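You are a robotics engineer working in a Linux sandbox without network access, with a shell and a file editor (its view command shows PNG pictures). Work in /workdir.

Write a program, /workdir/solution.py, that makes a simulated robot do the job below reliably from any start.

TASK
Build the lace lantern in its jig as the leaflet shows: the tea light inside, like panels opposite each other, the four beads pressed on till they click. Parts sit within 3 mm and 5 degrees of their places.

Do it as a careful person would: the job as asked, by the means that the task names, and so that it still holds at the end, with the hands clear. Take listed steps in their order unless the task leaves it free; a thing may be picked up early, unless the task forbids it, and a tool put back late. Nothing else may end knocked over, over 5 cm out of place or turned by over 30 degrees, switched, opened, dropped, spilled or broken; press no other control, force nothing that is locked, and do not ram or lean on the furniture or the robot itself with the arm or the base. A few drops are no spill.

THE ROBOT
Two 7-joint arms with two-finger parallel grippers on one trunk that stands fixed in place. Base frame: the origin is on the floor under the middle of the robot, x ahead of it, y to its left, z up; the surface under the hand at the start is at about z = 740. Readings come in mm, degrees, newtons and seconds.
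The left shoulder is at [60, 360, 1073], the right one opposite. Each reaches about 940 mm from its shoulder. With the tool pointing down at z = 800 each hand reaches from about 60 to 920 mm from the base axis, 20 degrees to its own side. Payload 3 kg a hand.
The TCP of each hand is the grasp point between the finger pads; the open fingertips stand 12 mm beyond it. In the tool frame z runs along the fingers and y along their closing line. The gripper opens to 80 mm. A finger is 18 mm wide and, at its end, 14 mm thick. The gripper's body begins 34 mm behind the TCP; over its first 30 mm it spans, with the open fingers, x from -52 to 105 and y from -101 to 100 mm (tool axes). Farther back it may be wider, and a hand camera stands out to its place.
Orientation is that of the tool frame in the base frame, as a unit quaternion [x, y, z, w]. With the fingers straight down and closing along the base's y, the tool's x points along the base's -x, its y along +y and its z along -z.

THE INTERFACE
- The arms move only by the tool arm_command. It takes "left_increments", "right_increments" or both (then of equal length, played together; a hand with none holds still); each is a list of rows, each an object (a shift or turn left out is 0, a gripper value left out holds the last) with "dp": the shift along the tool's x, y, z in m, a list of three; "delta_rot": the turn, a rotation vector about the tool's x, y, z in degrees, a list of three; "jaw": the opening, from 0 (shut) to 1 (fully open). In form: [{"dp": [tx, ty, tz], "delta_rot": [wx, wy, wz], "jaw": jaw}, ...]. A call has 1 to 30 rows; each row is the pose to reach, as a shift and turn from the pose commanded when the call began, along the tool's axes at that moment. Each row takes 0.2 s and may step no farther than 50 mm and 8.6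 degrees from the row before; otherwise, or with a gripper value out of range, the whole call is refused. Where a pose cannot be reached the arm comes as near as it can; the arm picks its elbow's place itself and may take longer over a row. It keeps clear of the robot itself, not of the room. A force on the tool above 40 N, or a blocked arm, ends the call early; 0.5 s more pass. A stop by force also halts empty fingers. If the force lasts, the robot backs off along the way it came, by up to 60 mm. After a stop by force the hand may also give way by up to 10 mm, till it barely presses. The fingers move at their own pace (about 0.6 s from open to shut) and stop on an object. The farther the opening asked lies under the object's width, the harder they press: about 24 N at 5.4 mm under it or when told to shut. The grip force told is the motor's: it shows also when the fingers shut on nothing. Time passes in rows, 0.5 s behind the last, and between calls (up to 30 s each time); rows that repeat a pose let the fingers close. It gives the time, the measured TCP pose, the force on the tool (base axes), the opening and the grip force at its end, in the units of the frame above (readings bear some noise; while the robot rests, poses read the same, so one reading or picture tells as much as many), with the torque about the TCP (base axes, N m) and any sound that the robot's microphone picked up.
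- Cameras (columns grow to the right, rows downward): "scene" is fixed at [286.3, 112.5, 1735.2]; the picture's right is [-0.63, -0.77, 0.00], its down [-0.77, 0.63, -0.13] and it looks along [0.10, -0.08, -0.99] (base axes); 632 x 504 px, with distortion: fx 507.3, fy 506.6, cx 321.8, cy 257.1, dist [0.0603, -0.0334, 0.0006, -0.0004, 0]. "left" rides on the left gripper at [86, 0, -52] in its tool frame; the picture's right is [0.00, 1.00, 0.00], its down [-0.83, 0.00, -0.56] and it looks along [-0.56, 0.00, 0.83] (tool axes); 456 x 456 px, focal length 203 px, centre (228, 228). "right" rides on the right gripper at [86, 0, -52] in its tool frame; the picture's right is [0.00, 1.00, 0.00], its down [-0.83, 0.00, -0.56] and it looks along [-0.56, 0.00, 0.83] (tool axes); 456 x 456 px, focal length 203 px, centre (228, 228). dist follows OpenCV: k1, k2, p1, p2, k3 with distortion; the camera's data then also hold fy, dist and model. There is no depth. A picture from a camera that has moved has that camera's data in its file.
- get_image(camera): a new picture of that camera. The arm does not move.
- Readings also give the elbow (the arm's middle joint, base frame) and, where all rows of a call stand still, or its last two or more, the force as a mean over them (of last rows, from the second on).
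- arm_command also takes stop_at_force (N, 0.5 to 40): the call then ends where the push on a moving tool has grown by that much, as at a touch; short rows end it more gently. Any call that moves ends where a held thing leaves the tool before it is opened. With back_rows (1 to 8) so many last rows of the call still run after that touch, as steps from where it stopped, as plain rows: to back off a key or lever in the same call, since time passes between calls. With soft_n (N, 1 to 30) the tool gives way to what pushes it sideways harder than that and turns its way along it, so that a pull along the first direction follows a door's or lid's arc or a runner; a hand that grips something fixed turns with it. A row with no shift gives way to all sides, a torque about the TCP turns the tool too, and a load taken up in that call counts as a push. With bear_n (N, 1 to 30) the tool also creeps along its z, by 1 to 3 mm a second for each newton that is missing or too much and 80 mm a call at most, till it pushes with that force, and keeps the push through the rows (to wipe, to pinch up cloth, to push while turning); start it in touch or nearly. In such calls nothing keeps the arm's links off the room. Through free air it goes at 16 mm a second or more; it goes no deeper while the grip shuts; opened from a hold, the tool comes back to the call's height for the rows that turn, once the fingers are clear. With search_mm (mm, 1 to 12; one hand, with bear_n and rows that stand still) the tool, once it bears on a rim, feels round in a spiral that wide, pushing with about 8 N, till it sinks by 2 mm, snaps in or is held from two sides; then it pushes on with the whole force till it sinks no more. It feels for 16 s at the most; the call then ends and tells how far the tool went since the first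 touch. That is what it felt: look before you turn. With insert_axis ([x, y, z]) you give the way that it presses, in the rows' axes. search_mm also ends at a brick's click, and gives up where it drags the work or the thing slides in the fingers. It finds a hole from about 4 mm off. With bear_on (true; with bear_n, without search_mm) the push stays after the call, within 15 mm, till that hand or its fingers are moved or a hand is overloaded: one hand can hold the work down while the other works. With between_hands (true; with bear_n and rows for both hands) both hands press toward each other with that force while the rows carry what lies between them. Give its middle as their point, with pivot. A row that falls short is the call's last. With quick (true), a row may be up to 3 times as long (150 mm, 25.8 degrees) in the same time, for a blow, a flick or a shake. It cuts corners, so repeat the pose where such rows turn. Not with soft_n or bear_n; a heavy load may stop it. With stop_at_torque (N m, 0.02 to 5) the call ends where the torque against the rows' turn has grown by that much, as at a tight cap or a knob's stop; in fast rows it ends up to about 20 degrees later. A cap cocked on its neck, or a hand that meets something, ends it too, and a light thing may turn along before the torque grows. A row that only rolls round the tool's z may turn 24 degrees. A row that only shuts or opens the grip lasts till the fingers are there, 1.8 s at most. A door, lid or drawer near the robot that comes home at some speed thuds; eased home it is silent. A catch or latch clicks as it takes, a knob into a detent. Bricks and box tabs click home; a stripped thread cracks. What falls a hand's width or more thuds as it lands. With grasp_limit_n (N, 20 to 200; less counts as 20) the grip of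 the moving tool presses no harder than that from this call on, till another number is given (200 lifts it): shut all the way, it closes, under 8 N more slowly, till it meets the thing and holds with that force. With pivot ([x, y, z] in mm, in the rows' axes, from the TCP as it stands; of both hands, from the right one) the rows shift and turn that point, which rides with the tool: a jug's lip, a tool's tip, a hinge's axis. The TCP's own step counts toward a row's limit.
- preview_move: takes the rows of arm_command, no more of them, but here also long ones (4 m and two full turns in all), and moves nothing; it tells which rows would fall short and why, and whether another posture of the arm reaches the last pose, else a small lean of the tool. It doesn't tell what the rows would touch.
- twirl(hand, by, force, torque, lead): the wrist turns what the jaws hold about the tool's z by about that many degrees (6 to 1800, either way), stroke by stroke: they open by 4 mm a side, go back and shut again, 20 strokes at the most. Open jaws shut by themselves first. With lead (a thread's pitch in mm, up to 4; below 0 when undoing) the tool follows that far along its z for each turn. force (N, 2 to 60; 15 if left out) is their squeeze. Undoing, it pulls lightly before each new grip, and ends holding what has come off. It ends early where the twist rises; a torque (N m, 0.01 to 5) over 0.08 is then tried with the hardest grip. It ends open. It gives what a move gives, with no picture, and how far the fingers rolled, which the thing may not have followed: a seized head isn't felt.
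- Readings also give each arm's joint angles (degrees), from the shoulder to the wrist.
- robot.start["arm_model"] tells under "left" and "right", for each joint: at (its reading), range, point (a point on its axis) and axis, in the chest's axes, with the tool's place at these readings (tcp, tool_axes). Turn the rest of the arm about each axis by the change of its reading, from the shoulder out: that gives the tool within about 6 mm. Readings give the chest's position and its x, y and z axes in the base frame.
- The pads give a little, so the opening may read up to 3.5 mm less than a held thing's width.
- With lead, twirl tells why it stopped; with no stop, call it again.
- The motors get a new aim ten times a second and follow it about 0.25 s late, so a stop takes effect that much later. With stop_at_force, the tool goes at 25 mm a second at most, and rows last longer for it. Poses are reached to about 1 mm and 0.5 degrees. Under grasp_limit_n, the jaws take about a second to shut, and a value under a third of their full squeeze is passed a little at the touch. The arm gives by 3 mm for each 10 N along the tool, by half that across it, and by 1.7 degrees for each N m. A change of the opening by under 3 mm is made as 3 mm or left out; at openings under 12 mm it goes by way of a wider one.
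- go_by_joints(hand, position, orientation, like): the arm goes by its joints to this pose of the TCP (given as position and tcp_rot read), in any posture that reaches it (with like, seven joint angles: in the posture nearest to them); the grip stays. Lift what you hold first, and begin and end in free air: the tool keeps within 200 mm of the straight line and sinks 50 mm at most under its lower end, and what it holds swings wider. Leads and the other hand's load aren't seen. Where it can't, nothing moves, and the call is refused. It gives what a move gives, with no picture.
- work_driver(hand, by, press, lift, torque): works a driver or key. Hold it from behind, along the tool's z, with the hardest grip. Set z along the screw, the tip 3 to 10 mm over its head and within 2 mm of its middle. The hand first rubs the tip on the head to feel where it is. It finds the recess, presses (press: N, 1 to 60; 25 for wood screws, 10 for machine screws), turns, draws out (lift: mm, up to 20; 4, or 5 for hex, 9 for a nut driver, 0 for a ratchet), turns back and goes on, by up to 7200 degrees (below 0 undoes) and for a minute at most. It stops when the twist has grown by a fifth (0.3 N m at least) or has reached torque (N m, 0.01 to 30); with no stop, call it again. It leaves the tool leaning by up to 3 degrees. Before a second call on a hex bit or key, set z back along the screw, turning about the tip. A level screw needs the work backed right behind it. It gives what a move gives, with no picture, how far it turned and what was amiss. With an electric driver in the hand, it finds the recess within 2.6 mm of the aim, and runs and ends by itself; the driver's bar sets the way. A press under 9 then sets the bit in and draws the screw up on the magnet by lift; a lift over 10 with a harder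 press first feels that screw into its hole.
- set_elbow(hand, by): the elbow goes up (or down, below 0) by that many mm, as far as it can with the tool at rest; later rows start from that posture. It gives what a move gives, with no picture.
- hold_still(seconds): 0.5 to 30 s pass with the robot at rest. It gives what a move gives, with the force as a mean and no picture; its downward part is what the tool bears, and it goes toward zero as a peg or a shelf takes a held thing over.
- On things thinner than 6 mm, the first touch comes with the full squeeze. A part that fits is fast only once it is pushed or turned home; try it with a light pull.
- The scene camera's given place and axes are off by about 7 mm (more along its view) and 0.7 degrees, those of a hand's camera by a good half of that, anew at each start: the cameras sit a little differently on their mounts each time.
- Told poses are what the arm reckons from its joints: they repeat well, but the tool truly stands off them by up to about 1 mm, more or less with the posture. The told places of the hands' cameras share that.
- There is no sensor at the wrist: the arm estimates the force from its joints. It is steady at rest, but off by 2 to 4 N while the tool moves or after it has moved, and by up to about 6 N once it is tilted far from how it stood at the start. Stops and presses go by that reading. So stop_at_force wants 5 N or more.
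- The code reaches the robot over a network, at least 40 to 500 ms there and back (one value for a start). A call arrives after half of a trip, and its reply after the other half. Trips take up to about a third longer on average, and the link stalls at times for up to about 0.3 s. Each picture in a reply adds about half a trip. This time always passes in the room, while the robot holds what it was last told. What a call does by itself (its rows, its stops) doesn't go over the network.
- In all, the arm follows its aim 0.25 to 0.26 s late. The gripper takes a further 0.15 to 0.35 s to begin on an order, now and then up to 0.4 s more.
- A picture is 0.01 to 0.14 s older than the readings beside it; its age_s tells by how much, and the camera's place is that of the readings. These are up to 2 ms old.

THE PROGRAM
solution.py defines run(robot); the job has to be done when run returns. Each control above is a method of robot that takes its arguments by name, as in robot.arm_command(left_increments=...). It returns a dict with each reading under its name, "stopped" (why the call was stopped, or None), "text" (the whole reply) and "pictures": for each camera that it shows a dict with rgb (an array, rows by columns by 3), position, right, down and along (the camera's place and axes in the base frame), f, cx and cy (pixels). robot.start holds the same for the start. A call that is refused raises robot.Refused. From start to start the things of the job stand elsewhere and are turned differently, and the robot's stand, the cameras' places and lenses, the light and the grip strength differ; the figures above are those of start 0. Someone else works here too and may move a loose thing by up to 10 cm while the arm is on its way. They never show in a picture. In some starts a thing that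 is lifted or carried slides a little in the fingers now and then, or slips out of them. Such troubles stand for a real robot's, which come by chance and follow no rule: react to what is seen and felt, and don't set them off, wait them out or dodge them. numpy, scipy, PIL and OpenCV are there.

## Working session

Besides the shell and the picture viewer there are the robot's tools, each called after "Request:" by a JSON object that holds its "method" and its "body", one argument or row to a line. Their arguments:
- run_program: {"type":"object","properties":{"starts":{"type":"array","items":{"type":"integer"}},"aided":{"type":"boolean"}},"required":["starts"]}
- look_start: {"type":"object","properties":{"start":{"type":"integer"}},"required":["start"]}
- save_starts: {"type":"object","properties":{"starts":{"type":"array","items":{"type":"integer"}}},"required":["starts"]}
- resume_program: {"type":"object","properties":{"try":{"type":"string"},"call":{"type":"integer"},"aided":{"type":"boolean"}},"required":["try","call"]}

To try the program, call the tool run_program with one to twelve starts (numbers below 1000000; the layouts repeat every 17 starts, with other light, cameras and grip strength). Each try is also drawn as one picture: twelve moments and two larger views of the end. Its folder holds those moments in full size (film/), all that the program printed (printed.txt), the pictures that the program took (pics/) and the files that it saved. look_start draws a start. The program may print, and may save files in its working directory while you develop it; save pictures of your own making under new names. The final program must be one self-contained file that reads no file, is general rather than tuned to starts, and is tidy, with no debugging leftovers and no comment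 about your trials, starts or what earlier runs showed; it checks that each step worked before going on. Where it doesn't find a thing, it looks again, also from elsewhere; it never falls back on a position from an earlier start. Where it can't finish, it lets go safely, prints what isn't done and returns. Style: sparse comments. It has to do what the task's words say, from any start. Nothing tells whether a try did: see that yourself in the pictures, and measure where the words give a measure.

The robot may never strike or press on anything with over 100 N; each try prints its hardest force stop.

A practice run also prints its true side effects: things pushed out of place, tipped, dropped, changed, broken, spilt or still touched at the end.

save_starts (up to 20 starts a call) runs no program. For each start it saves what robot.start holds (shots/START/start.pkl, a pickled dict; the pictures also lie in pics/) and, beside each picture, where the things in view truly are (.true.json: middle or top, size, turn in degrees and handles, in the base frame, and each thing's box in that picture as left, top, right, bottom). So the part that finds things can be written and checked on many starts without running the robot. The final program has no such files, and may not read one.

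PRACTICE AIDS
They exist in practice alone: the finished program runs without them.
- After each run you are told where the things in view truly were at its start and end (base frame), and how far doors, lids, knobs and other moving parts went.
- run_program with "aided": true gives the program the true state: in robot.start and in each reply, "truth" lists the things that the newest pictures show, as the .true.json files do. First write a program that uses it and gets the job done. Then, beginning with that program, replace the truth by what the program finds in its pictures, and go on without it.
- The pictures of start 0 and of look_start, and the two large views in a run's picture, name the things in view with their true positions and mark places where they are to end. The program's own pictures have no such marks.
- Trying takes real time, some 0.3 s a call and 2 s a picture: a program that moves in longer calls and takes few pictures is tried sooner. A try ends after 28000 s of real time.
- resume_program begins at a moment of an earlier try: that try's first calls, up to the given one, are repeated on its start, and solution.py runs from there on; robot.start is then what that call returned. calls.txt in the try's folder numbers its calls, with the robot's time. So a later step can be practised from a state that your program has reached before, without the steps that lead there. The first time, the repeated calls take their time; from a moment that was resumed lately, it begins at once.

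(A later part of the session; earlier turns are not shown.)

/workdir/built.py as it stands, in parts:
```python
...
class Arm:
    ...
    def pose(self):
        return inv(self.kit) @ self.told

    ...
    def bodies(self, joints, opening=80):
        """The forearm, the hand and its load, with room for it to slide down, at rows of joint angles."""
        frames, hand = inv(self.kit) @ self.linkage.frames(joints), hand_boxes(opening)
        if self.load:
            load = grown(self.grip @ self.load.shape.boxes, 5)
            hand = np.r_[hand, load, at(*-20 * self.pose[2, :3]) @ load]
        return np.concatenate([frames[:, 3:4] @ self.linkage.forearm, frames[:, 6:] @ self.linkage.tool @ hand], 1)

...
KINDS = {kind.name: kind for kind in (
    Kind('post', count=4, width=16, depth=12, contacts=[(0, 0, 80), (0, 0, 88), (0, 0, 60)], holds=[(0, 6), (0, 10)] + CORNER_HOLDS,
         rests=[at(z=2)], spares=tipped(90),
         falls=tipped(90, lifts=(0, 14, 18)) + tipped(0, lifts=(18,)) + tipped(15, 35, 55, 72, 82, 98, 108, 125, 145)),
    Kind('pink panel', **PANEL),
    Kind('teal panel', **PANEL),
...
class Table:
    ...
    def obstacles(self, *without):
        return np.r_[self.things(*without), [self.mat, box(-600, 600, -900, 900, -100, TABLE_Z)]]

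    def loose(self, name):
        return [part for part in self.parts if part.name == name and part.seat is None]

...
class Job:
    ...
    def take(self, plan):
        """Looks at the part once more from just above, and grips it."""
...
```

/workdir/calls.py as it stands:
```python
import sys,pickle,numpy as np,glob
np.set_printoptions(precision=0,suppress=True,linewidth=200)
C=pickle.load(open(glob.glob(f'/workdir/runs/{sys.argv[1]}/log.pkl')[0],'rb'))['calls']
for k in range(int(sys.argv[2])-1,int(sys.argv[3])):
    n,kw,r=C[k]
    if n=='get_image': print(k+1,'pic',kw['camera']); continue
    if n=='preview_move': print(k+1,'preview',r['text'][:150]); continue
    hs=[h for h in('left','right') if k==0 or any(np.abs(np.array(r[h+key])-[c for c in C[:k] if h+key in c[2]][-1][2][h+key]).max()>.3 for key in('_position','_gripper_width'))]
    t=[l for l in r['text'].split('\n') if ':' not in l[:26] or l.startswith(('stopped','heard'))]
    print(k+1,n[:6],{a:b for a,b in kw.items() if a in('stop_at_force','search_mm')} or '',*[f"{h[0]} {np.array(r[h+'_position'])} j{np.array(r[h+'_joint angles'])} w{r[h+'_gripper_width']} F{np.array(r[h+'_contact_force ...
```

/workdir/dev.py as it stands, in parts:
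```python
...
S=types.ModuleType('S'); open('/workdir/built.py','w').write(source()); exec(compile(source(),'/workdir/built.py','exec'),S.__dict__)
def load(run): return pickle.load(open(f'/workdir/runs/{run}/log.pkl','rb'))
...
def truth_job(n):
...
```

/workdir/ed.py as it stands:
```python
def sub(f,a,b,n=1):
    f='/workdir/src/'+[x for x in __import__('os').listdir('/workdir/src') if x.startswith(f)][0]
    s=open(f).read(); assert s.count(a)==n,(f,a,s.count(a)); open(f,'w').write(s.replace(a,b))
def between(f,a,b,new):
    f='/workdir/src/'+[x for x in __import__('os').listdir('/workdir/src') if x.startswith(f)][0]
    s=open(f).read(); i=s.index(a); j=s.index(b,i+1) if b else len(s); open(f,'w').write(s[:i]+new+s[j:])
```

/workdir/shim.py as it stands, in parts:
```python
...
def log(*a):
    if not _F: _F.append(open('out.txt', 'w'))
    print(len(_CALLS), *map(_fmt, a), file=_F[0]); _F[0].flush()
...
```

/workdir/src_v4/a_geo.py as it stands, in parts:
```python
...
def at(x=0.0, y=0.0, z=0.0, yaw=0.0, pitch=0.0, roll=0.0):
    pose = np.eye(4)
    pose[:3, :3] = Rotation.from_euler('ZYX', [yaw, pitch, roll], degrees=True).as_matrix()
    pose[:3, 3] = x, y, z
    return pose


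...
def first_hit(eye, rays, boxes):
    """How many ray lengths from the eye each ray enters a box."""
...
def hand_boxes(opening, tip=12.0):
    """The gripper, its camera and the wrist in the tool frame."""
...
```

View /workdir/runs/019_start5/film.png

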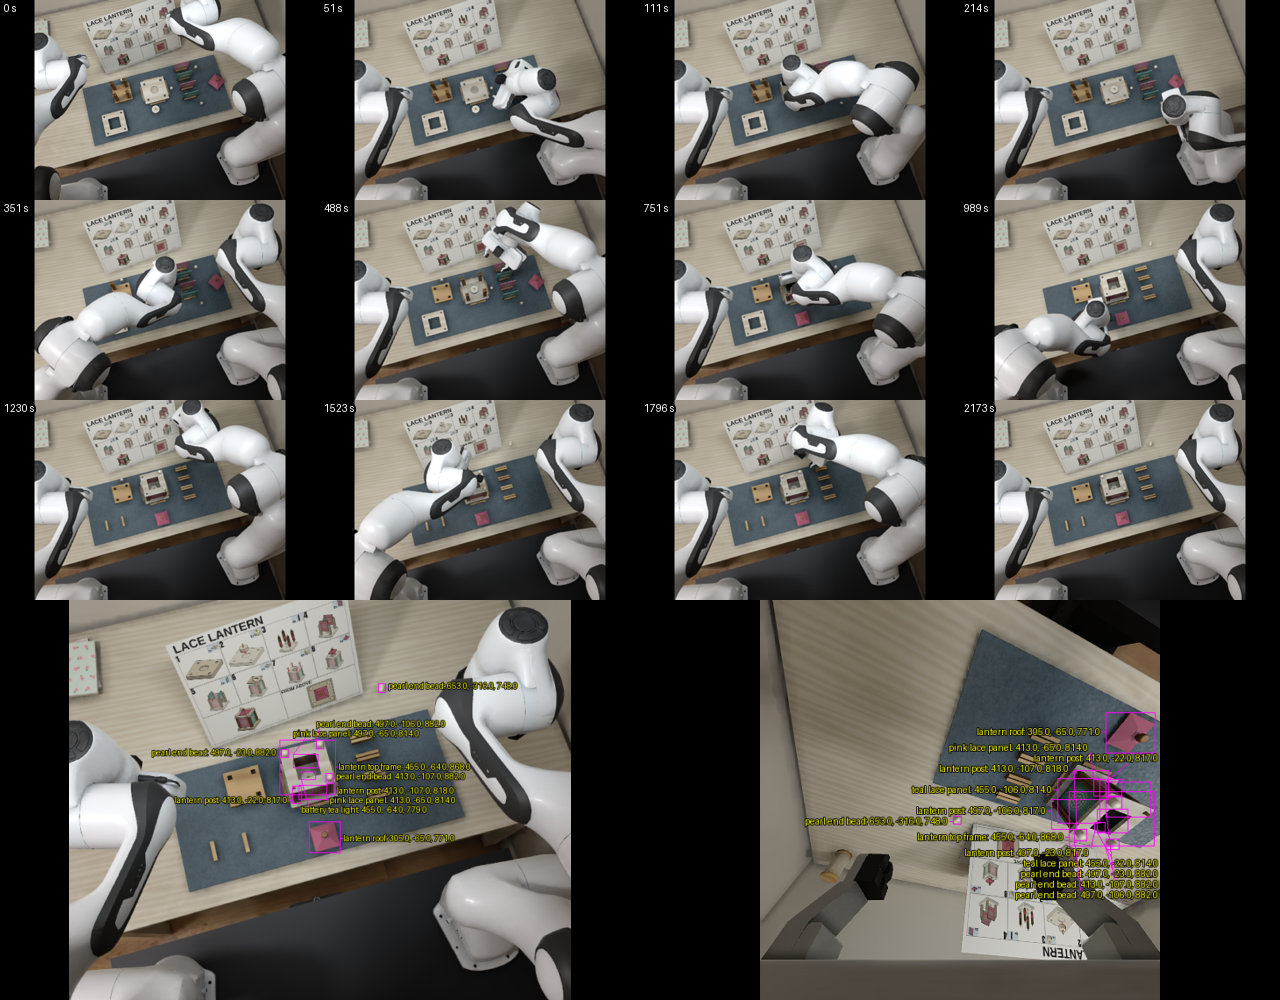

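```bash
cd /workdir && for d in runs/019_*; do echo $d; grep -E "slipped|left the tool|thud" $d/out.txt | cut -c1-220 | head -12; done; python3 - <<'E'
import pickle,glob
for d in sorted(glob.glob('/workdir/runs/019*')):
    C=pickle.load(open(d+'/log.pkl','rb'))['calls']
    print(d[-8:],len(C),[c[2]['time_s'] for c in C if 'time_s' in c[2]][-1])
E
cat runs/019_start2/out.txt | grep -E "==|cpu" | tr '\n' ';'
```

```text
runs/019_start1
runs/019_start10
runs/019_start15
2062 STOPPED right stopped (right hand): the held thing left the tool; the commanded pose is now the measured one [-156.04 1.52 52.58]
2062 SETBACK bead it slipped out of the fingers
runs/019_start2
350 STOPPED left stopped in row 4 (left hand): the held thing left the tool; the commanded pose is now the measured one [-68.8 229.2 94.52]
350 SETBACK frame it slipped out of the fingers
runs/019_start3
runs/019_start4
runs/019_start5
385 HEARD [heard: thud]
385 STOPPED right stopped in row 4 (right hand): the held thing left the tool; the commanded pose is now the measured one [-146.4 93.47 83.6 ]
385 SETBACK making room it slipped out of the fingers
442 HEARD [heard: thud]
442 STOPPED right stopped in row 8 (right hand): the held thing left the tool; the commanded pose is now the measured one [ 64.25 -237.38 171.11]
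442 SETBACK bead it slipped out of the fingers
runs/019_start6
runs/019_start7
144 STOPPED left stopped (left hand): the held thing left the tool; the commanded pose is now the measured one [ 55.96 104.33 158.9 ]
144 SETBACK post it slipped out of the fingers
runs/019_start8
9_start1 611 961.7
_start10 270 465.0
_start15 2182 4851.4
9_start2 642 1242.1
9_start3 470 859.4
9_start4 271 507.3
9_start5 1030 2172.4
9_start6 1311 2924.8
9_start7 776 1487.2
9_start8 532 994.9
0 == survey 0.00;32 == tea light 51.00;59 == making room 122.30;109 == post 249.60;136 == making room 308.30;136 == post 308.30;164 == making room 358.40;164 == post 358.40;190 == making room 403.20;190 == post 403.20;218 == making room 451.80;218 == pink panel 451.80;245 == making room 503.30;245 == pink panel 503.30;280 == making room 568.70;280 == teal panel 568.70;312 == making room 627.90;312 == teal panel 627.90;340 == making room 682.40;340 == frame 682.40;392 == bead 788.80;429 == bead 869.00;456 == bead 920.60;583 == bead 1134.00;611 == roof 1184.90;639 == clearing the hands 1233.60;642 cpu 144.84 759.20;
```

```bash
cd /workdir && python3 - <<'E'
import glob,re
for d in sorted(glob.glob('/workdir/runs/019*')):
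    step=None
    for l in open(d+'/out.txt'):
        if ' plan ' in l: step=l.strip()[:170]
        m=re.match(r'(\d+) held (\S+) \[(.*?)\] (\S+) \[(.*?)\]',l)
        if m:
            old,new=float(m[2]),float(m[4]); v=[float(x) for x in m[5].split()]
            if new>1.05*old+0.02 and max(abs(v[0]),abs(v[2]),abs(v[4]))>3: print(d[-7:],m[1],old,new,v[0],v[2],v[4],'|',step[:150])
        if 'slipped' in l: print(d[-7:],l.strip(),'|',step)
E
```

```text
_start1 405 0.12 0.16 -0.33 0.65 11.87 | 389 plan bead right 3.33 34 [-136.62 -62.84 -8.3 ] grip [-0. 0. 13.5] lean [0.03 0.03]
start10 164 0.28 0.4 -0.26 16.53 0.92 | 147 plan post left 1.94 34 [ 59.71 129.94 47.21] grip [ 0. 0. 86.] lean [0.37 0.03]
start10 216 0.34 0.39 -0.71 4.92 -0.11 | 200 plan pink panel right 1.69 21 [ 74.09 -158.86 29.53] grip [ 0. 0. 86.] lean [0.6 0.03]
start15 2062 SETBACK bead it slipped out of the fingers | 2051 plan bead right 11.53 34 [-146.91 100.2 -9.89] grip [-7.99 0. 13.91] lean [19.81 50. ]
start15 2097 0.11 0.14 -0.48 0.0 -4.22 | 2081 plan bead left 3.27 34 [-160.84 9.69 -8.19] grip [ 1.28 -0.74 16.37] lean [10.01 10. ]
start15 2100 0.16 0.2 -0.45 -0.64 5.8 | 2081 plan bead left 3.27 34 [-160.84 9.69 -8.19] grip [ 1.28 -0.74 16.37] lean [10.01 10. ]
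start15 2145 0.14 0.17 0.13 -0.01 -5.91 | 2127 plan bead right 4.98 34 [ -4.78 -101.79 -8.14] grip [-0. -2.91 15.99] lean [20. 20.]
_start2 350 SETBACK frame it slipped out of the fingers | 340 plan frame left 1.59 45 [-109.72 229.49 -6.04] grip [40.5 0. 6. ] lean [0.36 0.03]
_start2 408 0.08 0.12 3.11 -0.59 -15.3 | 392 plan bead left 2.61 34 [-149.31 100.48 -8.05] grip [ 0. 0. 13.5] lean [0.09 0.03]
_start2 473 0.04 0.12 2.17 -0.8 -15.26 | 456 plan bead left 2.75 34 [-149.76 -1.02 -8.4 ] grip [ 0. 0. 13.5] lean [0.04 0.03]
_start3 285 0.36 0.51 1.47 8.7 -0.05 | 268 plan teal panel right 2.24 21 [ -81.1 -159.55 29.92] grip [ 0. 0. 86.] lean [0.87 0.03]
_start5 248 0.27 0.39 3.2 9.76 -3.08 | 232 plan pink panel right 1.52 21 [ 74.25 -159.37 29.43] grip [ 0. 0. 86.] lean [0.94 0.03]
_start5 385 SETBACK making room it slipped out of the fingers | 372 plan bead right 8.67 34 [-10.79 -84.93 -8.24] grip [ 1.85 -6.89 17.45] lean [20.11 20. ]
_start5 442 SETBACK bead it slipped out of the fingers | 432 plan bead right 1.97 34 [ 65.08 -236.68 -8.3 ] grip [ 0. 0. 13.5] lean [0.07 0.03]
_start6 1176 0.07 0.11 -0.52 0.86 7.33 | 1156 plan bead left 3.08 34 [-153.14 95.79 -8.46] grip [-0. -0. 13.5] lean [0.07 0.03]
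_start6 1263 0.07 0.24 7.85 1.98 15.63 | 1247 plan bead left 4.71 34 [-198.93 -33.1 -16.09] grip [-1.48 0. 19.37] lean [ 9.97 10. ]
_start6 1266 0.03 0.14 -0.41 -2.26 -12.66 | 1247 plan bead left 4.71 34 [-198.93 -33.1 -16.09] grip [-1.48 0. 19.37] lean [ 9.97 10. ]
_start6 1271 0.14 0.22 -4.36 -0.13 1.27 | 1247 plan bead left 4.71 34 [-198.93 -33.1 -16.09] grip [-1.48 0. 19.37] lean [ 9.97 10. ]
_start6 1274 0.15 0.19 2.15 -0.5 -7.75 | 1247 plan bead left 4.71 34 [-198.93 -33.1 -16.09] grip [-1.48 0. 19.37] lean [ 9.97 10. ]
_start7 144 SETBACK post it slipped out of the fingers | 132 plan post left 2.14 34 [ 59.79 129.62 47.8 ] grip [ 0. 0. 86.] lean [0.34 0.03]
_start7 391 0.26 0.35 -2.15 8.07 0.14 | 377 plan post left 2.66 34 [ -0.83 130.52 56.49] grip [ 0. -1.04 85.91] lean [ 9.82 10. ]
_start7 666 0.33 0.4 -0.49 11.15 0.74 | 652 plan post left 2.98 34 [ -1.22 129.21 58.25] grip [ 1.04 -0. 85.91] lean [ 9.99 10. ]
_start7 670 0.37 0.43 -0.15 -6.31 -0.87 | 652 plan post left 2.98 34 [ -1.22 129.21 58.25] grip [ 1.04 -0. 85.91] lean [ 9.99 10. ]
_start7 678 0.35 0.4 -1.88 -10.07 -0.1 | 652 plan post left 2.98 34 [ -1.22 129.21 58.25] grip [ 1.04 -0. 85.91] lean [ 9.99 10. ]
_start8 254 0.33 0.5 2.51 7.93 -0.33 | 237 plan teal panel right 2.58 21 [ 23.83 -160.22 29.7 ] grip [ 0. -0. 86.] lean [0.9 0.03]
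_start8 490 0.03 0.06 3.42 -2.08 -12.19 | 471 plan bead right 6.13 34 [ -6.14 -159.66 -8.06] grip [ 4.5 0. 16.5] lean [0.03 0.03]
```

```bash
cd /workdir && python3 calls.py 019_start7 134 146 | cut -c1-260; python3 calls.py 019_start2 345 351 | cut -c1-260;  python3 calls.py 019_start5 378 386 | cut -c1-260; python3 calls.py 019_start5 436 443 | cut -c1-260
```

```text
134 arm_co  l [413. -56. 909.] j[ 36.  13.  13. 128.  -5.  39. -38.] w26.7 F[-1. -1. -2.] left joints allow a turn about the tool's z of: [200.0, -160.0]
135 go_by_  l [515. 115. 910.] j[ 31.   9.  -3. 134.   0.  37.  28.] w26.7 F[-4. -1. -1.] 
136 arm_co  l [515. 115. 910.] j[ 31.   9.  -3. 134.   0.  37.  28.] w33.7 F[-4. -1. -1.] left joints allow a turn about the tool's z of: [240.0, -90.0]
137 arm_co  l [514. 115. 890.] j[ 31.  11.  -2. 134.   0.  34.  27.] w33.7 F[-2.  0.  1.] left joints allow a turn about the tool's z of: [280.0, -90.0]
138 pic left
139 arm_co  left joints allow a turn about the tool's z of: [280.0, -90.0]
140 arm_co {'stop_at_force': 8} l [514. 116. 850.] j[ 31.  16.  -2. 134.   1.  29.  28.] w33.7 F[-3.  1.  1.] left joints allow a turn about the tool's z of: [280.0, -130.0]
141 arm_co  l [514. 116. 850.] j[ 31.  16.  -2. 134.   1.  29.  28.] w15.8 F[-3.  1.  1.] left joints allow a turn about the tool's z of: [280.0, -130.0]
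142 arm_co  l [514. 116. 866.] j[ 31.  14.  -2. 134.   1.  31.  28.] w15.8 F[-1. -0.  0.] left joints allow a turn about the tool's z of: [280.0, -130.0]
143 arm_co  l [514. 116. 926.] j[ 31.   7.  -2. 134.   0.  40.  29.] w15.8 F[-0.  0.  0.] left joints allow a turn about the tool's z of: [240.0, -90.0]
144 go_by_  l [511.  90. 926.] j[ 30.   8.   1. 132.  -0.  40.   5.] w0.0 F[ 0. -0. -0.] r [ 414. -345. 1086.] j[  3. -36.   0. 150.  -0.  66. -17.] w79.9 F[-1. -2. -1.] stopped (left hand): the held thing left the tool; the commanded pose is now the measured 
145 go_by_  l [485.  55. 961.] j[ 39.   5.  -1. 130. -13.  46. 102.] w0.0 F[-1.  2.  2.] r [ 414. -344. 1086.] j[  3. -36.   0. 150.  -0.  66. -17.] w79.9 F[-1. -2. -1.] 
146 arm_co  l [486.  55. 962.] j[ 39.   5.  -1. 130. -13.  46. 102.] w79.9 F[-1.  2.  2.] left joints allow a turn about the tool's z of: [310.0, -10.0]
345 pic left
346 arm_co  l [536. 264. 801.] j[ 10.  20.   1. 140.  -2.  20. -77.] w44.9 F[ 0. -3.  1.] left joints allow a turn about the tool's z of: [170.0, -240.0]
347 arm_co {'stop_at_force': 8} l [535. 265. 762.] j[ 10.  27.   1. 138.  -2.  15. -77.] w44.9 F[-0. -2.  2.] left joints allow a turn about the tool's z of: [180.0, -240.0]
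348 arm_co  l [535. 265. 762.] j[ 10.  27.   1. 138.  -2.  15. -77.] w26.2 F[-0. -2.  2.] left joints allow a turn about the tool's z of: [180.0, -240.0]
349 arm_co  l [535. 264. 778.] j[ 10.  24.   1. 139.  -2.  17. -77.] w26.2 F[ 0. -1. -1.] left joints allow a turn about the tool's z of: [170.0, -240.0]
350 arm_co  l [535. 264. 860.] j[  9.  11.   2. 141.  -2.  28. -77.] w0.0 F[-0. -2. -1.] left joints allow a turn about the tool's z of: [140.0, -240.0] stopped in row 4 (left hand): the held thing left the tool; the commanded pose is now the measured one
351 arm_co  l [535. 264. 910.] j[  9.   4.   3. 140.  -1.  35. -78.] w0.0 F[-0. -2.  1.] left joints allow a turn about the tool's z of: [130.0, -190.0]
378 pic right
379 arm_co  r [ 445. -157.  806.] j[  24.   15.    4.  146.   54.   23. -129.] w33.5 F[ 1. -2.  0.] right joints allow a turn about the tool's z of: [250.0, -170.0]
380 arm_co {'stop_at_force': 8} r [ 446. -157.  765.] j[  22.   23.    6.  143.   60.   20. -136.] w33.5 F[-1. -1.  0.] right joints allow a turn about the tool's z of: [260.0, -170.0]
381 arm_co  r [ 446. -157.  765.] j[  22.   23.    6.  143.   60.   20. -136.] w14.8 F[-1. -1.  0.] right joints allow a turn about the tool's z of: [260.0, -170.0]
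382 arm_co  r [ 446. -157.  781.] j[  22.   20.    5.  144.   58.   21. -133.] w14.8 F[ 1. -2. -2.] right joints allow a turn about the tool's z of: [260.0, -170.0]
383 arm_co  r [ 445. -158.  941.] j[  22.   -7.    0.  149.   32.   40. -107.] w14.8 F[ 0. -2. -1.] right joints allow a turn about the tool's z of: [230.0, -100.0]
384 go_by_  r [308.  29. 941.] j[ 50.  -5.   4. 148.  35.  34. -95.] w14.8 F[ 1. -2. -1.] 
385 arm_co  r [308.  28. 850.] j[  50.   10.    7.  146.   49.   22. -108.] w0.0 F[ 1. -2. -1.] right joints allow a turn about the tool's z of: [230.0, -100.0] heard: thud stopped in row 4 (right hand): the held thing left the tool; the commanded pose is now 
386 arm_co  r [307.  28. 900.] j[ 50.   1.   5. 148.  40.  28. -99.] w0.0 F[ 1. -3. -1.] right joints allow a turn about the tool's z of: [210.0, -110.0]
436 arm_co  r [ 520. -302.  801.] j[  6.  18.   1. 144.  -1.  18. -52.] w33.5 F[-1. -2. -1.] right joints allow a turn about the tool's z of: [220.0, -200.0]
437 pic right
438 arm_co  r [ 519. -301.  802.] j[  6.  18.   1. 144.  -1.  18. -52.] w33.5 F[-0. -1. -0.] right joints allow a turn about the tool's z of: [220.0, -200.0]
439 arm_co {'stop_at_force': 8} r [ 519. -302.  761.] j[  7.  25.   0. 142.  -2.  13. -52.] w33.5 F[ 1. -2.  1.] right joints allow a turn about the tool's z of: [220.0, -200.0]
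440 arm_co  r [ 519. -302.  762.] j[  7.  25.   0. 142.  -2.  13. -52.] w14.8 F[ 1. -1.  1.] right joints allow a turn about the tool's z of: [220.0, -200.0]
441 arm_co  r [ 519. -302.  777.] j[  7.  22.   0. 143.  -2.  15. -52.] w14.8 F[-1. -2. -1.] right joints allow a turn about the tool's z of: [220.0, -200.0]
442 arm_co  r [ 519. -302.  937.] j[  6.  -2.   1. 143.  -0.  39. -53.] w0.0 F[ 0. -2.  0.] right joints allow a turn about the tool's z of: [170.0, -150.0] heard: thud stopped in row 8 (right hand): the held thing left the tool; the commanded pose is now the 
443 go_by_  r [ 494. -265.  961.] j[ 13.  -9.   2. 148. -15.  38.  81.] w0.0 F[ 1. -2. -0.] 
```

```bash
cd /workdir
cat > e1.py <<'E'
from ed import *
between('a','def clearance(','def first_hit(','''def unpacked(boxes):
    """Middles, unit axes, half sizes and half extents along the frame's axes, with the boxes along the last axis."""
    boxes = np.ascontiguousarray(boxes.reshape(-1, 4, 4)[:, :3].transpose(1, 2, 0), np.float32)
    halves = norm(boxes[:, :3], axis=0)
    return boxes[:, 3], boxes[:, :3] / halves, halves, np.abs(boxes[:, :3]).sum(1)


def separation(offsets, axes_a, halves_a, axes_b, halves_b):
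    """For pairs of boxes, the widest gap along any of their separating axes."""
    turn = (axes_a[:, :, None] * axes_b[:, None]).sum(0)
    shift, size = (axes_a * offsets[:, None]).sum(0), np.abs(turn)
    faces_a = np.abs(shift) - halves_a - (size * halves_b).sum(1)
    faces_b = np.abs((turn * shift[:, None]).sum(0)) - halves_b - (size * halves_a[:, None]).sum(0)
    i, j = [1, 2, 0], [2, 0, 1]
    edges = (np.abs(shift[j, None] * turn[i] - shift[i, None] * turn[j]) - 0.05
             - halves_a[i, None] * size[j] - halves_a[j, None] * size[i]
             - halves_b[i] * size[:, j] - halves_b[j] * size[:, i]) / np.sqrt(np.maximum(1 - turn ** 2, 1e-4))
    return np.maximum(np.maximum(faces_a, faces_b).max(0), edges.max((0, 1)))


def clearance(bodies, obstacles, limit=20.0):
    """For each body, a set of boxes, the least gap to the obstacles; below 0 where they overlap."""
    if len(bodies) > 300:
        return np.concatenate([clearance(bodies[k:k + 300], obstacles, limit) for k in range(0, len(bodies), 300)])
    result = np.full(len(bodies), limit, np.float32)
    middles, axes, halves, extents = unpacked(bodies)
    centres, other_axes, other_halves, other_extents = unpacked(obstacles)
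    near = np.ones((len(obstacles), middles.shape[1]), bool)
    for k in range(3):
        near &= middles[k] - extents[k] < (centres[k] + other_extents[k] + limit)[:, None]
        near &= middles[k] + extents[k] > (centres[k] - other_extents[k] - limit)[:, None]
    b, a = np.nonzero(near)
    gaps = separation(centres.take(b, -1) - middles.take(a, -1), axes.take(a, -1), halves.take(a, -1),
                      other_axes.take(b, -1), other_halves.take(b, -1))
    np.minimum.at(result, a // bodies.shape[1], gaps)
    return result.astype(float)


''')
E
python3 e1.py; cat > t21.py <<'E'
from dev import *
import types
O=types.ModuleType('O'); exec(open('/workdir/src_v4/a_geo.py').read(),O.__dict__)
J=truth_job(15); T=J.table; p=T.loose('bead')[0]; ob=T.obstacles(p)
B=(p.pose@S.KINDS['bead'].grips).reshape(-1,4,4)[:,None]@S.hand_boxes(30)
print(B.shape,ob.shape)
for f in (O.clearance,S.clearance):
    t=time.time(); r=f(B,ob,12.); print(time.time()-t,(r>3).mean()); 
    if f is O.clearance: r0=r
print(np.abs(r-r0).max(), np.abs(r-r0)[r0>0].max(), np.__version__)
print(S.clearance(B[:0],ob),S.clearance(B[:3],ob[:0]))
for k,v in S.KINDS.items(): print(k,v.grips.shape)
E
python3 t21.py
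```

```text
(4032, 12, 4, 4) (53, 4, 4)
1.802567720413208 0.0
0.07615470886230469 0.0Traceback (most recent call last):
  File "/workdir/t21.py", line 10, in <module>
    print(np.abs(r-r0).max(), np.abs(r-r0)[r0>0].max(), np.__version__)
                              ~~~~~~~~~~~~~~~~~~~~~~^^
    return umr_maximum(a, axis, None, out, keepdims, initial, where)
ValueError: zero-size array to reduction operation maximum which has no identity
```

```bash
cd /workdir && sed -i "s/p=T.loose('bead')\[0\]/p=T.loose('bead')[1]/" t21.py && python3 t21.py
```

```text
(4032, 12, 4, 4) (53, 4, 4)
1.0714244842529297 0.0
0.0369110107421875 0.0Traceback (most recent call last):
  File "/workdir/t21.py", line 10, in <module>
    print(np.abs(r-r0).max(), np.abs(r-r0)[r0>0].max(), np.__version__)
                              ~~~~~~~~~~~~~~~~~~~~~~^^
    return umr_maximum(a, axis, None, out, keepdims, initial, where)
ValueError: zero-size array to reduction operation maximum which has no identity
```

```bash
cd /workdir && sed -i "s/p=T.loose('bead')\[1\]/p=T.loose('roof')[0]/; s/KINDS\['bead'\]/KINDS['roof']/" t21.py && python3 t21.py; sed -i "s/p=T.loose('roof')\[0\]/p=T.loose('bead')[2]/; s/KINDS\['roof'\]/KINDS['bead']/;s/hand_boxes(30)/hand_boxes(30,9)/" t21.py && python3 t21.py | head -4
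```

```text
(108, 12, 4, 4) (49, 4, 4)
0.010788917541503906 0.7037037037037037
0.0011823177337646484 0.7037037037037037
52.499999999999986 0.05276616587113381 2.3.5
[] [20. 20. 20.]
post (4, 218, 4, 4)
pink panel (2, 22, 4, 4)
teal panel (2, 22, 4, 4)
roof (4, 27, 4, 4)
frame (4, 27, 4, 4)
tea light (24, 42, 4, 4)
bead (24, 168, 4, 4)
(4032, 12, 4, 4) (53, 4, 4)
2.0621440410614014 0.015128968253968254
0.06779336929321289 0.015128968253968254
124.00540755660015 0.05155195132625323 2.3.5
```

```bash
cd /workdir && cat > e1.py <<'E'
from ed import *
between('a','    edges = (np.abs(shift[j, None]','def clearance(','''    edges = (np.abs(shift[j, None] * turn[i] - shift[i, None] * turn[j]) - halves_a[i, None] * size[j]
             - halves_a[j, None] * size[i] - halves_b[i] * size[:, j] - halves_b[j] * size[:, i])
    edges = np.where(size < 0.9999, edges / np.sqrt(np.maximum(1 - turn ** 2, 1e-4)), -np.inf)
    return np.maximum(np.maximum(faces_a, faces_b).max(0), edges.max((0, 1)))


''')
E
python3 e1.py; python3 t21.py | head -4; python3 calls.py 019_start7 1 776 | grep -E "refus|short|F\[[^]]*[0-9][0-9]\." | cut -c1-330 | head -20; grep -h SETBACK runs/019*/out.txt | sed -E 's/^[0-9]+ //; s/[0-9.]+/N/g' | cut -c1-200 | sort | uniq -c | sort -rn | head -30
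```

```text
(4032, 12, 4, 4) (53, 4, 4)
2.023681879043579 0.015128968253968254
0.06031465530395508 0.015128968253968254
5.0851788500949624e-05 1.774970846213364e-05 2.3.5
86 arm_co  l [496. -58. 897.] j[ 42.  22.   2. 116.  -2.  41. -46.] w15.8 F[-1. -2.  0.] r [ 373. -182. 1060.] j[ -4. -61.  39. 174.  90.  40. -78.] w79.9 F[-1.  3. -1.] right hand out of reach, approached as far as the arm can: row 6 (row 6: joint 4 at its end (1 is at the shoulder); short by 20.0 mm and 0.0 degrees) right join
100 arm_co  r [ 373. -181. 1174.] j[  61.  -42.  -24.  139.  164.  -33. -179.] w79.9 F[-2.  1. -2.] right hand out of reach, approached as far as the arm can: row 11 (row 11: joint 5, 6 at its end (1 is at the shoulder); short by 18.0 mm and 0.0 degrees) right joints allow a turn about the tool's z 
101 arm_co  r [ 373. -181. 1176.] j[  61.  -42.  -24.  138.  164.  -33. -179.] w79.9 F[-2.  1. -2.] right hand out of reach, approached as far as the arm can: row 1 (row 1: joint 5, 6 at its end (1 is at the shoulder); short by 16.0 mm and 0.0 degrees) right joints allow a turn about the tool's z of
176 arm_co  l [500.  27. 880.] j[ 35.  20.   1. 120.   8.  48.  30.] w15.7 F[-2.  1. 14.] left joints allow a turn about the tool's z of: [280.0, -120.0]
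177 arm_co  l [500.  26. 877.] j[ 35.  20.   1. 120.   8.  47.  31.] w15.7 F[-2.  2. 22.] left joints allow a turn about the tool's z of: [280.0, -120.0]
336 arm_co  l [ 417.  315. 1088.] j[  7. -35.   0. 150.   0.  65. -13.] w79.7 F[-1. -2. -1.] r [ 209. -300. 1043.] j[ 49. -78.  -9. 174. -19.  95. -41.] w79.9 F[ 1. -0.  1.] right hand out of reach, approached as far as the arm can: row 4 (row 4: the arm would meet the robot's body; short by 12.0 mm and 0.0 degrees) right joints
392 arm_co  l [498.  27. 888.] j[  34.   14.    3.  134.  -14.   24. -130.] w15.8 F[-1. -0. 14.] r [ 584. -126.  950.] j[  10.   22.    2.  110.   46.   73. -133.] w79.9 F[-2. -1.  0.] left joints allow a turn about the tool's z of: [110.0, -300.0] hardest press of base, trunk or arm so far: 101 N
393 arm_co  l [498.  27. 888.] j[  34.   14.    3.  133.  -14.   24. -130.] w15.7 F[ 1.  0. 27.] left joints allow a turn about the tool's z of: [110.0, -300.0] hardest press of base, trunk or arm so far: 101 N
559 arm_co  l [ 417.  316. 1087.] j[  7. -35.   0. 149.   0.  65. -14.] w79.9 F[-2.  0. -1.] r [ 208. -307. 1044.] j[ 49. -80. -11. 174. -21.  97. -41.] w79.9 F[-1.  2.  2.] right hand out of reach, approached as far as the arm can: row 3 (row 3: the arm would meet the robot's body; short by 8.0 mm and 0.0 degrees) right joints 
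592 arm_co  r [ 207. -339. 1069.] j[ 28. -83.  -0. 172. -14.  98. -63.] w79.9 F[0. 2. 1.] right hand out of reach, approached as far as the arm can: row 3 (row 3: the arm would meet the robot's body; short by 28.0 mm and 0.0 degrees) right joints allow a turn about the tool's z of: [90.0, 
593 arm_co  right hand out of reach, approached as far as the arm can: row 1 (row 1: the arm would meet the robot's body; short by 15.0 mm and 0.0 degrees) right joints allow a turn about the tool's z of: [90.0, 
667 arm_co  l [495.  26. 892.] j[ 36.  13.   2. 133. -17.  25.  51.] w15.5 F[-1.  2. 18.] left joints allow a turn about the tool's z of: [290.0, -120.0] hardest press of base, trunk or arm so far: 101 N
668 arm_co  l [494.  27. 886.] j[ 35.  14.   2. 134. -16.  24.  51.] w15.7 F[-2.  2. 21.] left joints allow a turn about the tool's z of: [290.0, -120.0] hardest press of base, trunk or arm so far: 101 N
671 arm_co  l [495.  27. 876.] j[ 38.  16.  -0. 133. -14.  24.  50.] w15.7 F[-0.  2. 24.] left joints allow a turn about the tool's z of: [290.0, -120.0] hardest press of base, trunk or arm so far: 101 N
672 arm_co  l [495.  27. 875.] j[ 38.  16.  -0. 133. -14.  24.  50.] w15.8 F[-1.  1. 24.] left joints allow a turn about the tool's z of: [290.0, -120.0] hardest press of base, trunk or arm so far: 101 N
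673 arm_co  l [494.  27. 874.] j[ 38.  16.  -0. 133. -14.  23.  50.] w15.8 F[-1.  2. 25.] left joints allow a turn about the tool's z of: [290.0, -120.0] hardest press of base, trunk or arm so far: 101 N
679 arm_co  l [496.  27. 874.] j[ 37.  16.   0. 133. -14.  24.  50.] w15.8 F[-2.  2. 14.] left joints allow a turn about the tool's z of: [290.0, -120.0] hardest press of base, trunk or arm so far: 101 N
680 arm_co  l [495.  26. 874.] j[ 38.  16.  -0. 133. -15.  24.  50.] w15.8 F[-2.  4. 25.] left joints allow a turn about the tool's z of: [290.0, -120.0] hardest press of base, trunk or arm so far: 101 N
    109 SETBACK making room there is no clear way
     45 SETBACK making room a move was refused: it found no way there; nothing moved
     20 SETBACK pink panel the arm fell short
     20 SETBACK clearing the hands the arm fell short
      7 SETBACK bead the hand cannot get at it
      7 SETBACK bead it is no longer where it was
      4 SETBACK post the arm fell short
      4 SETBACK post a move was refused: it found no way there; nothing moved
      2 SETBACK bead there is no clear way
      2 SETBACK bead the fingers did not get it
      2 SETBACK bead the arm was stopped on its way
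      2 SETBACK bead it would not go in
      2 SETBACK bead it slipped out of the fingers
      1 SETBACK tea light it is no longer where it was
      1 SETBACK post there is no clear way
      1 SETBACK post the arm was stopped on its way
      1 SETBACK post it slipped out of the fingers
      1 SETBACK post it is no longer where it was
      1 SETBACK making room it slipped out of the fingers
      1 SETBACK making room it is no longer where it was
      1 SETBACK frame it slipped out of the fingers
```

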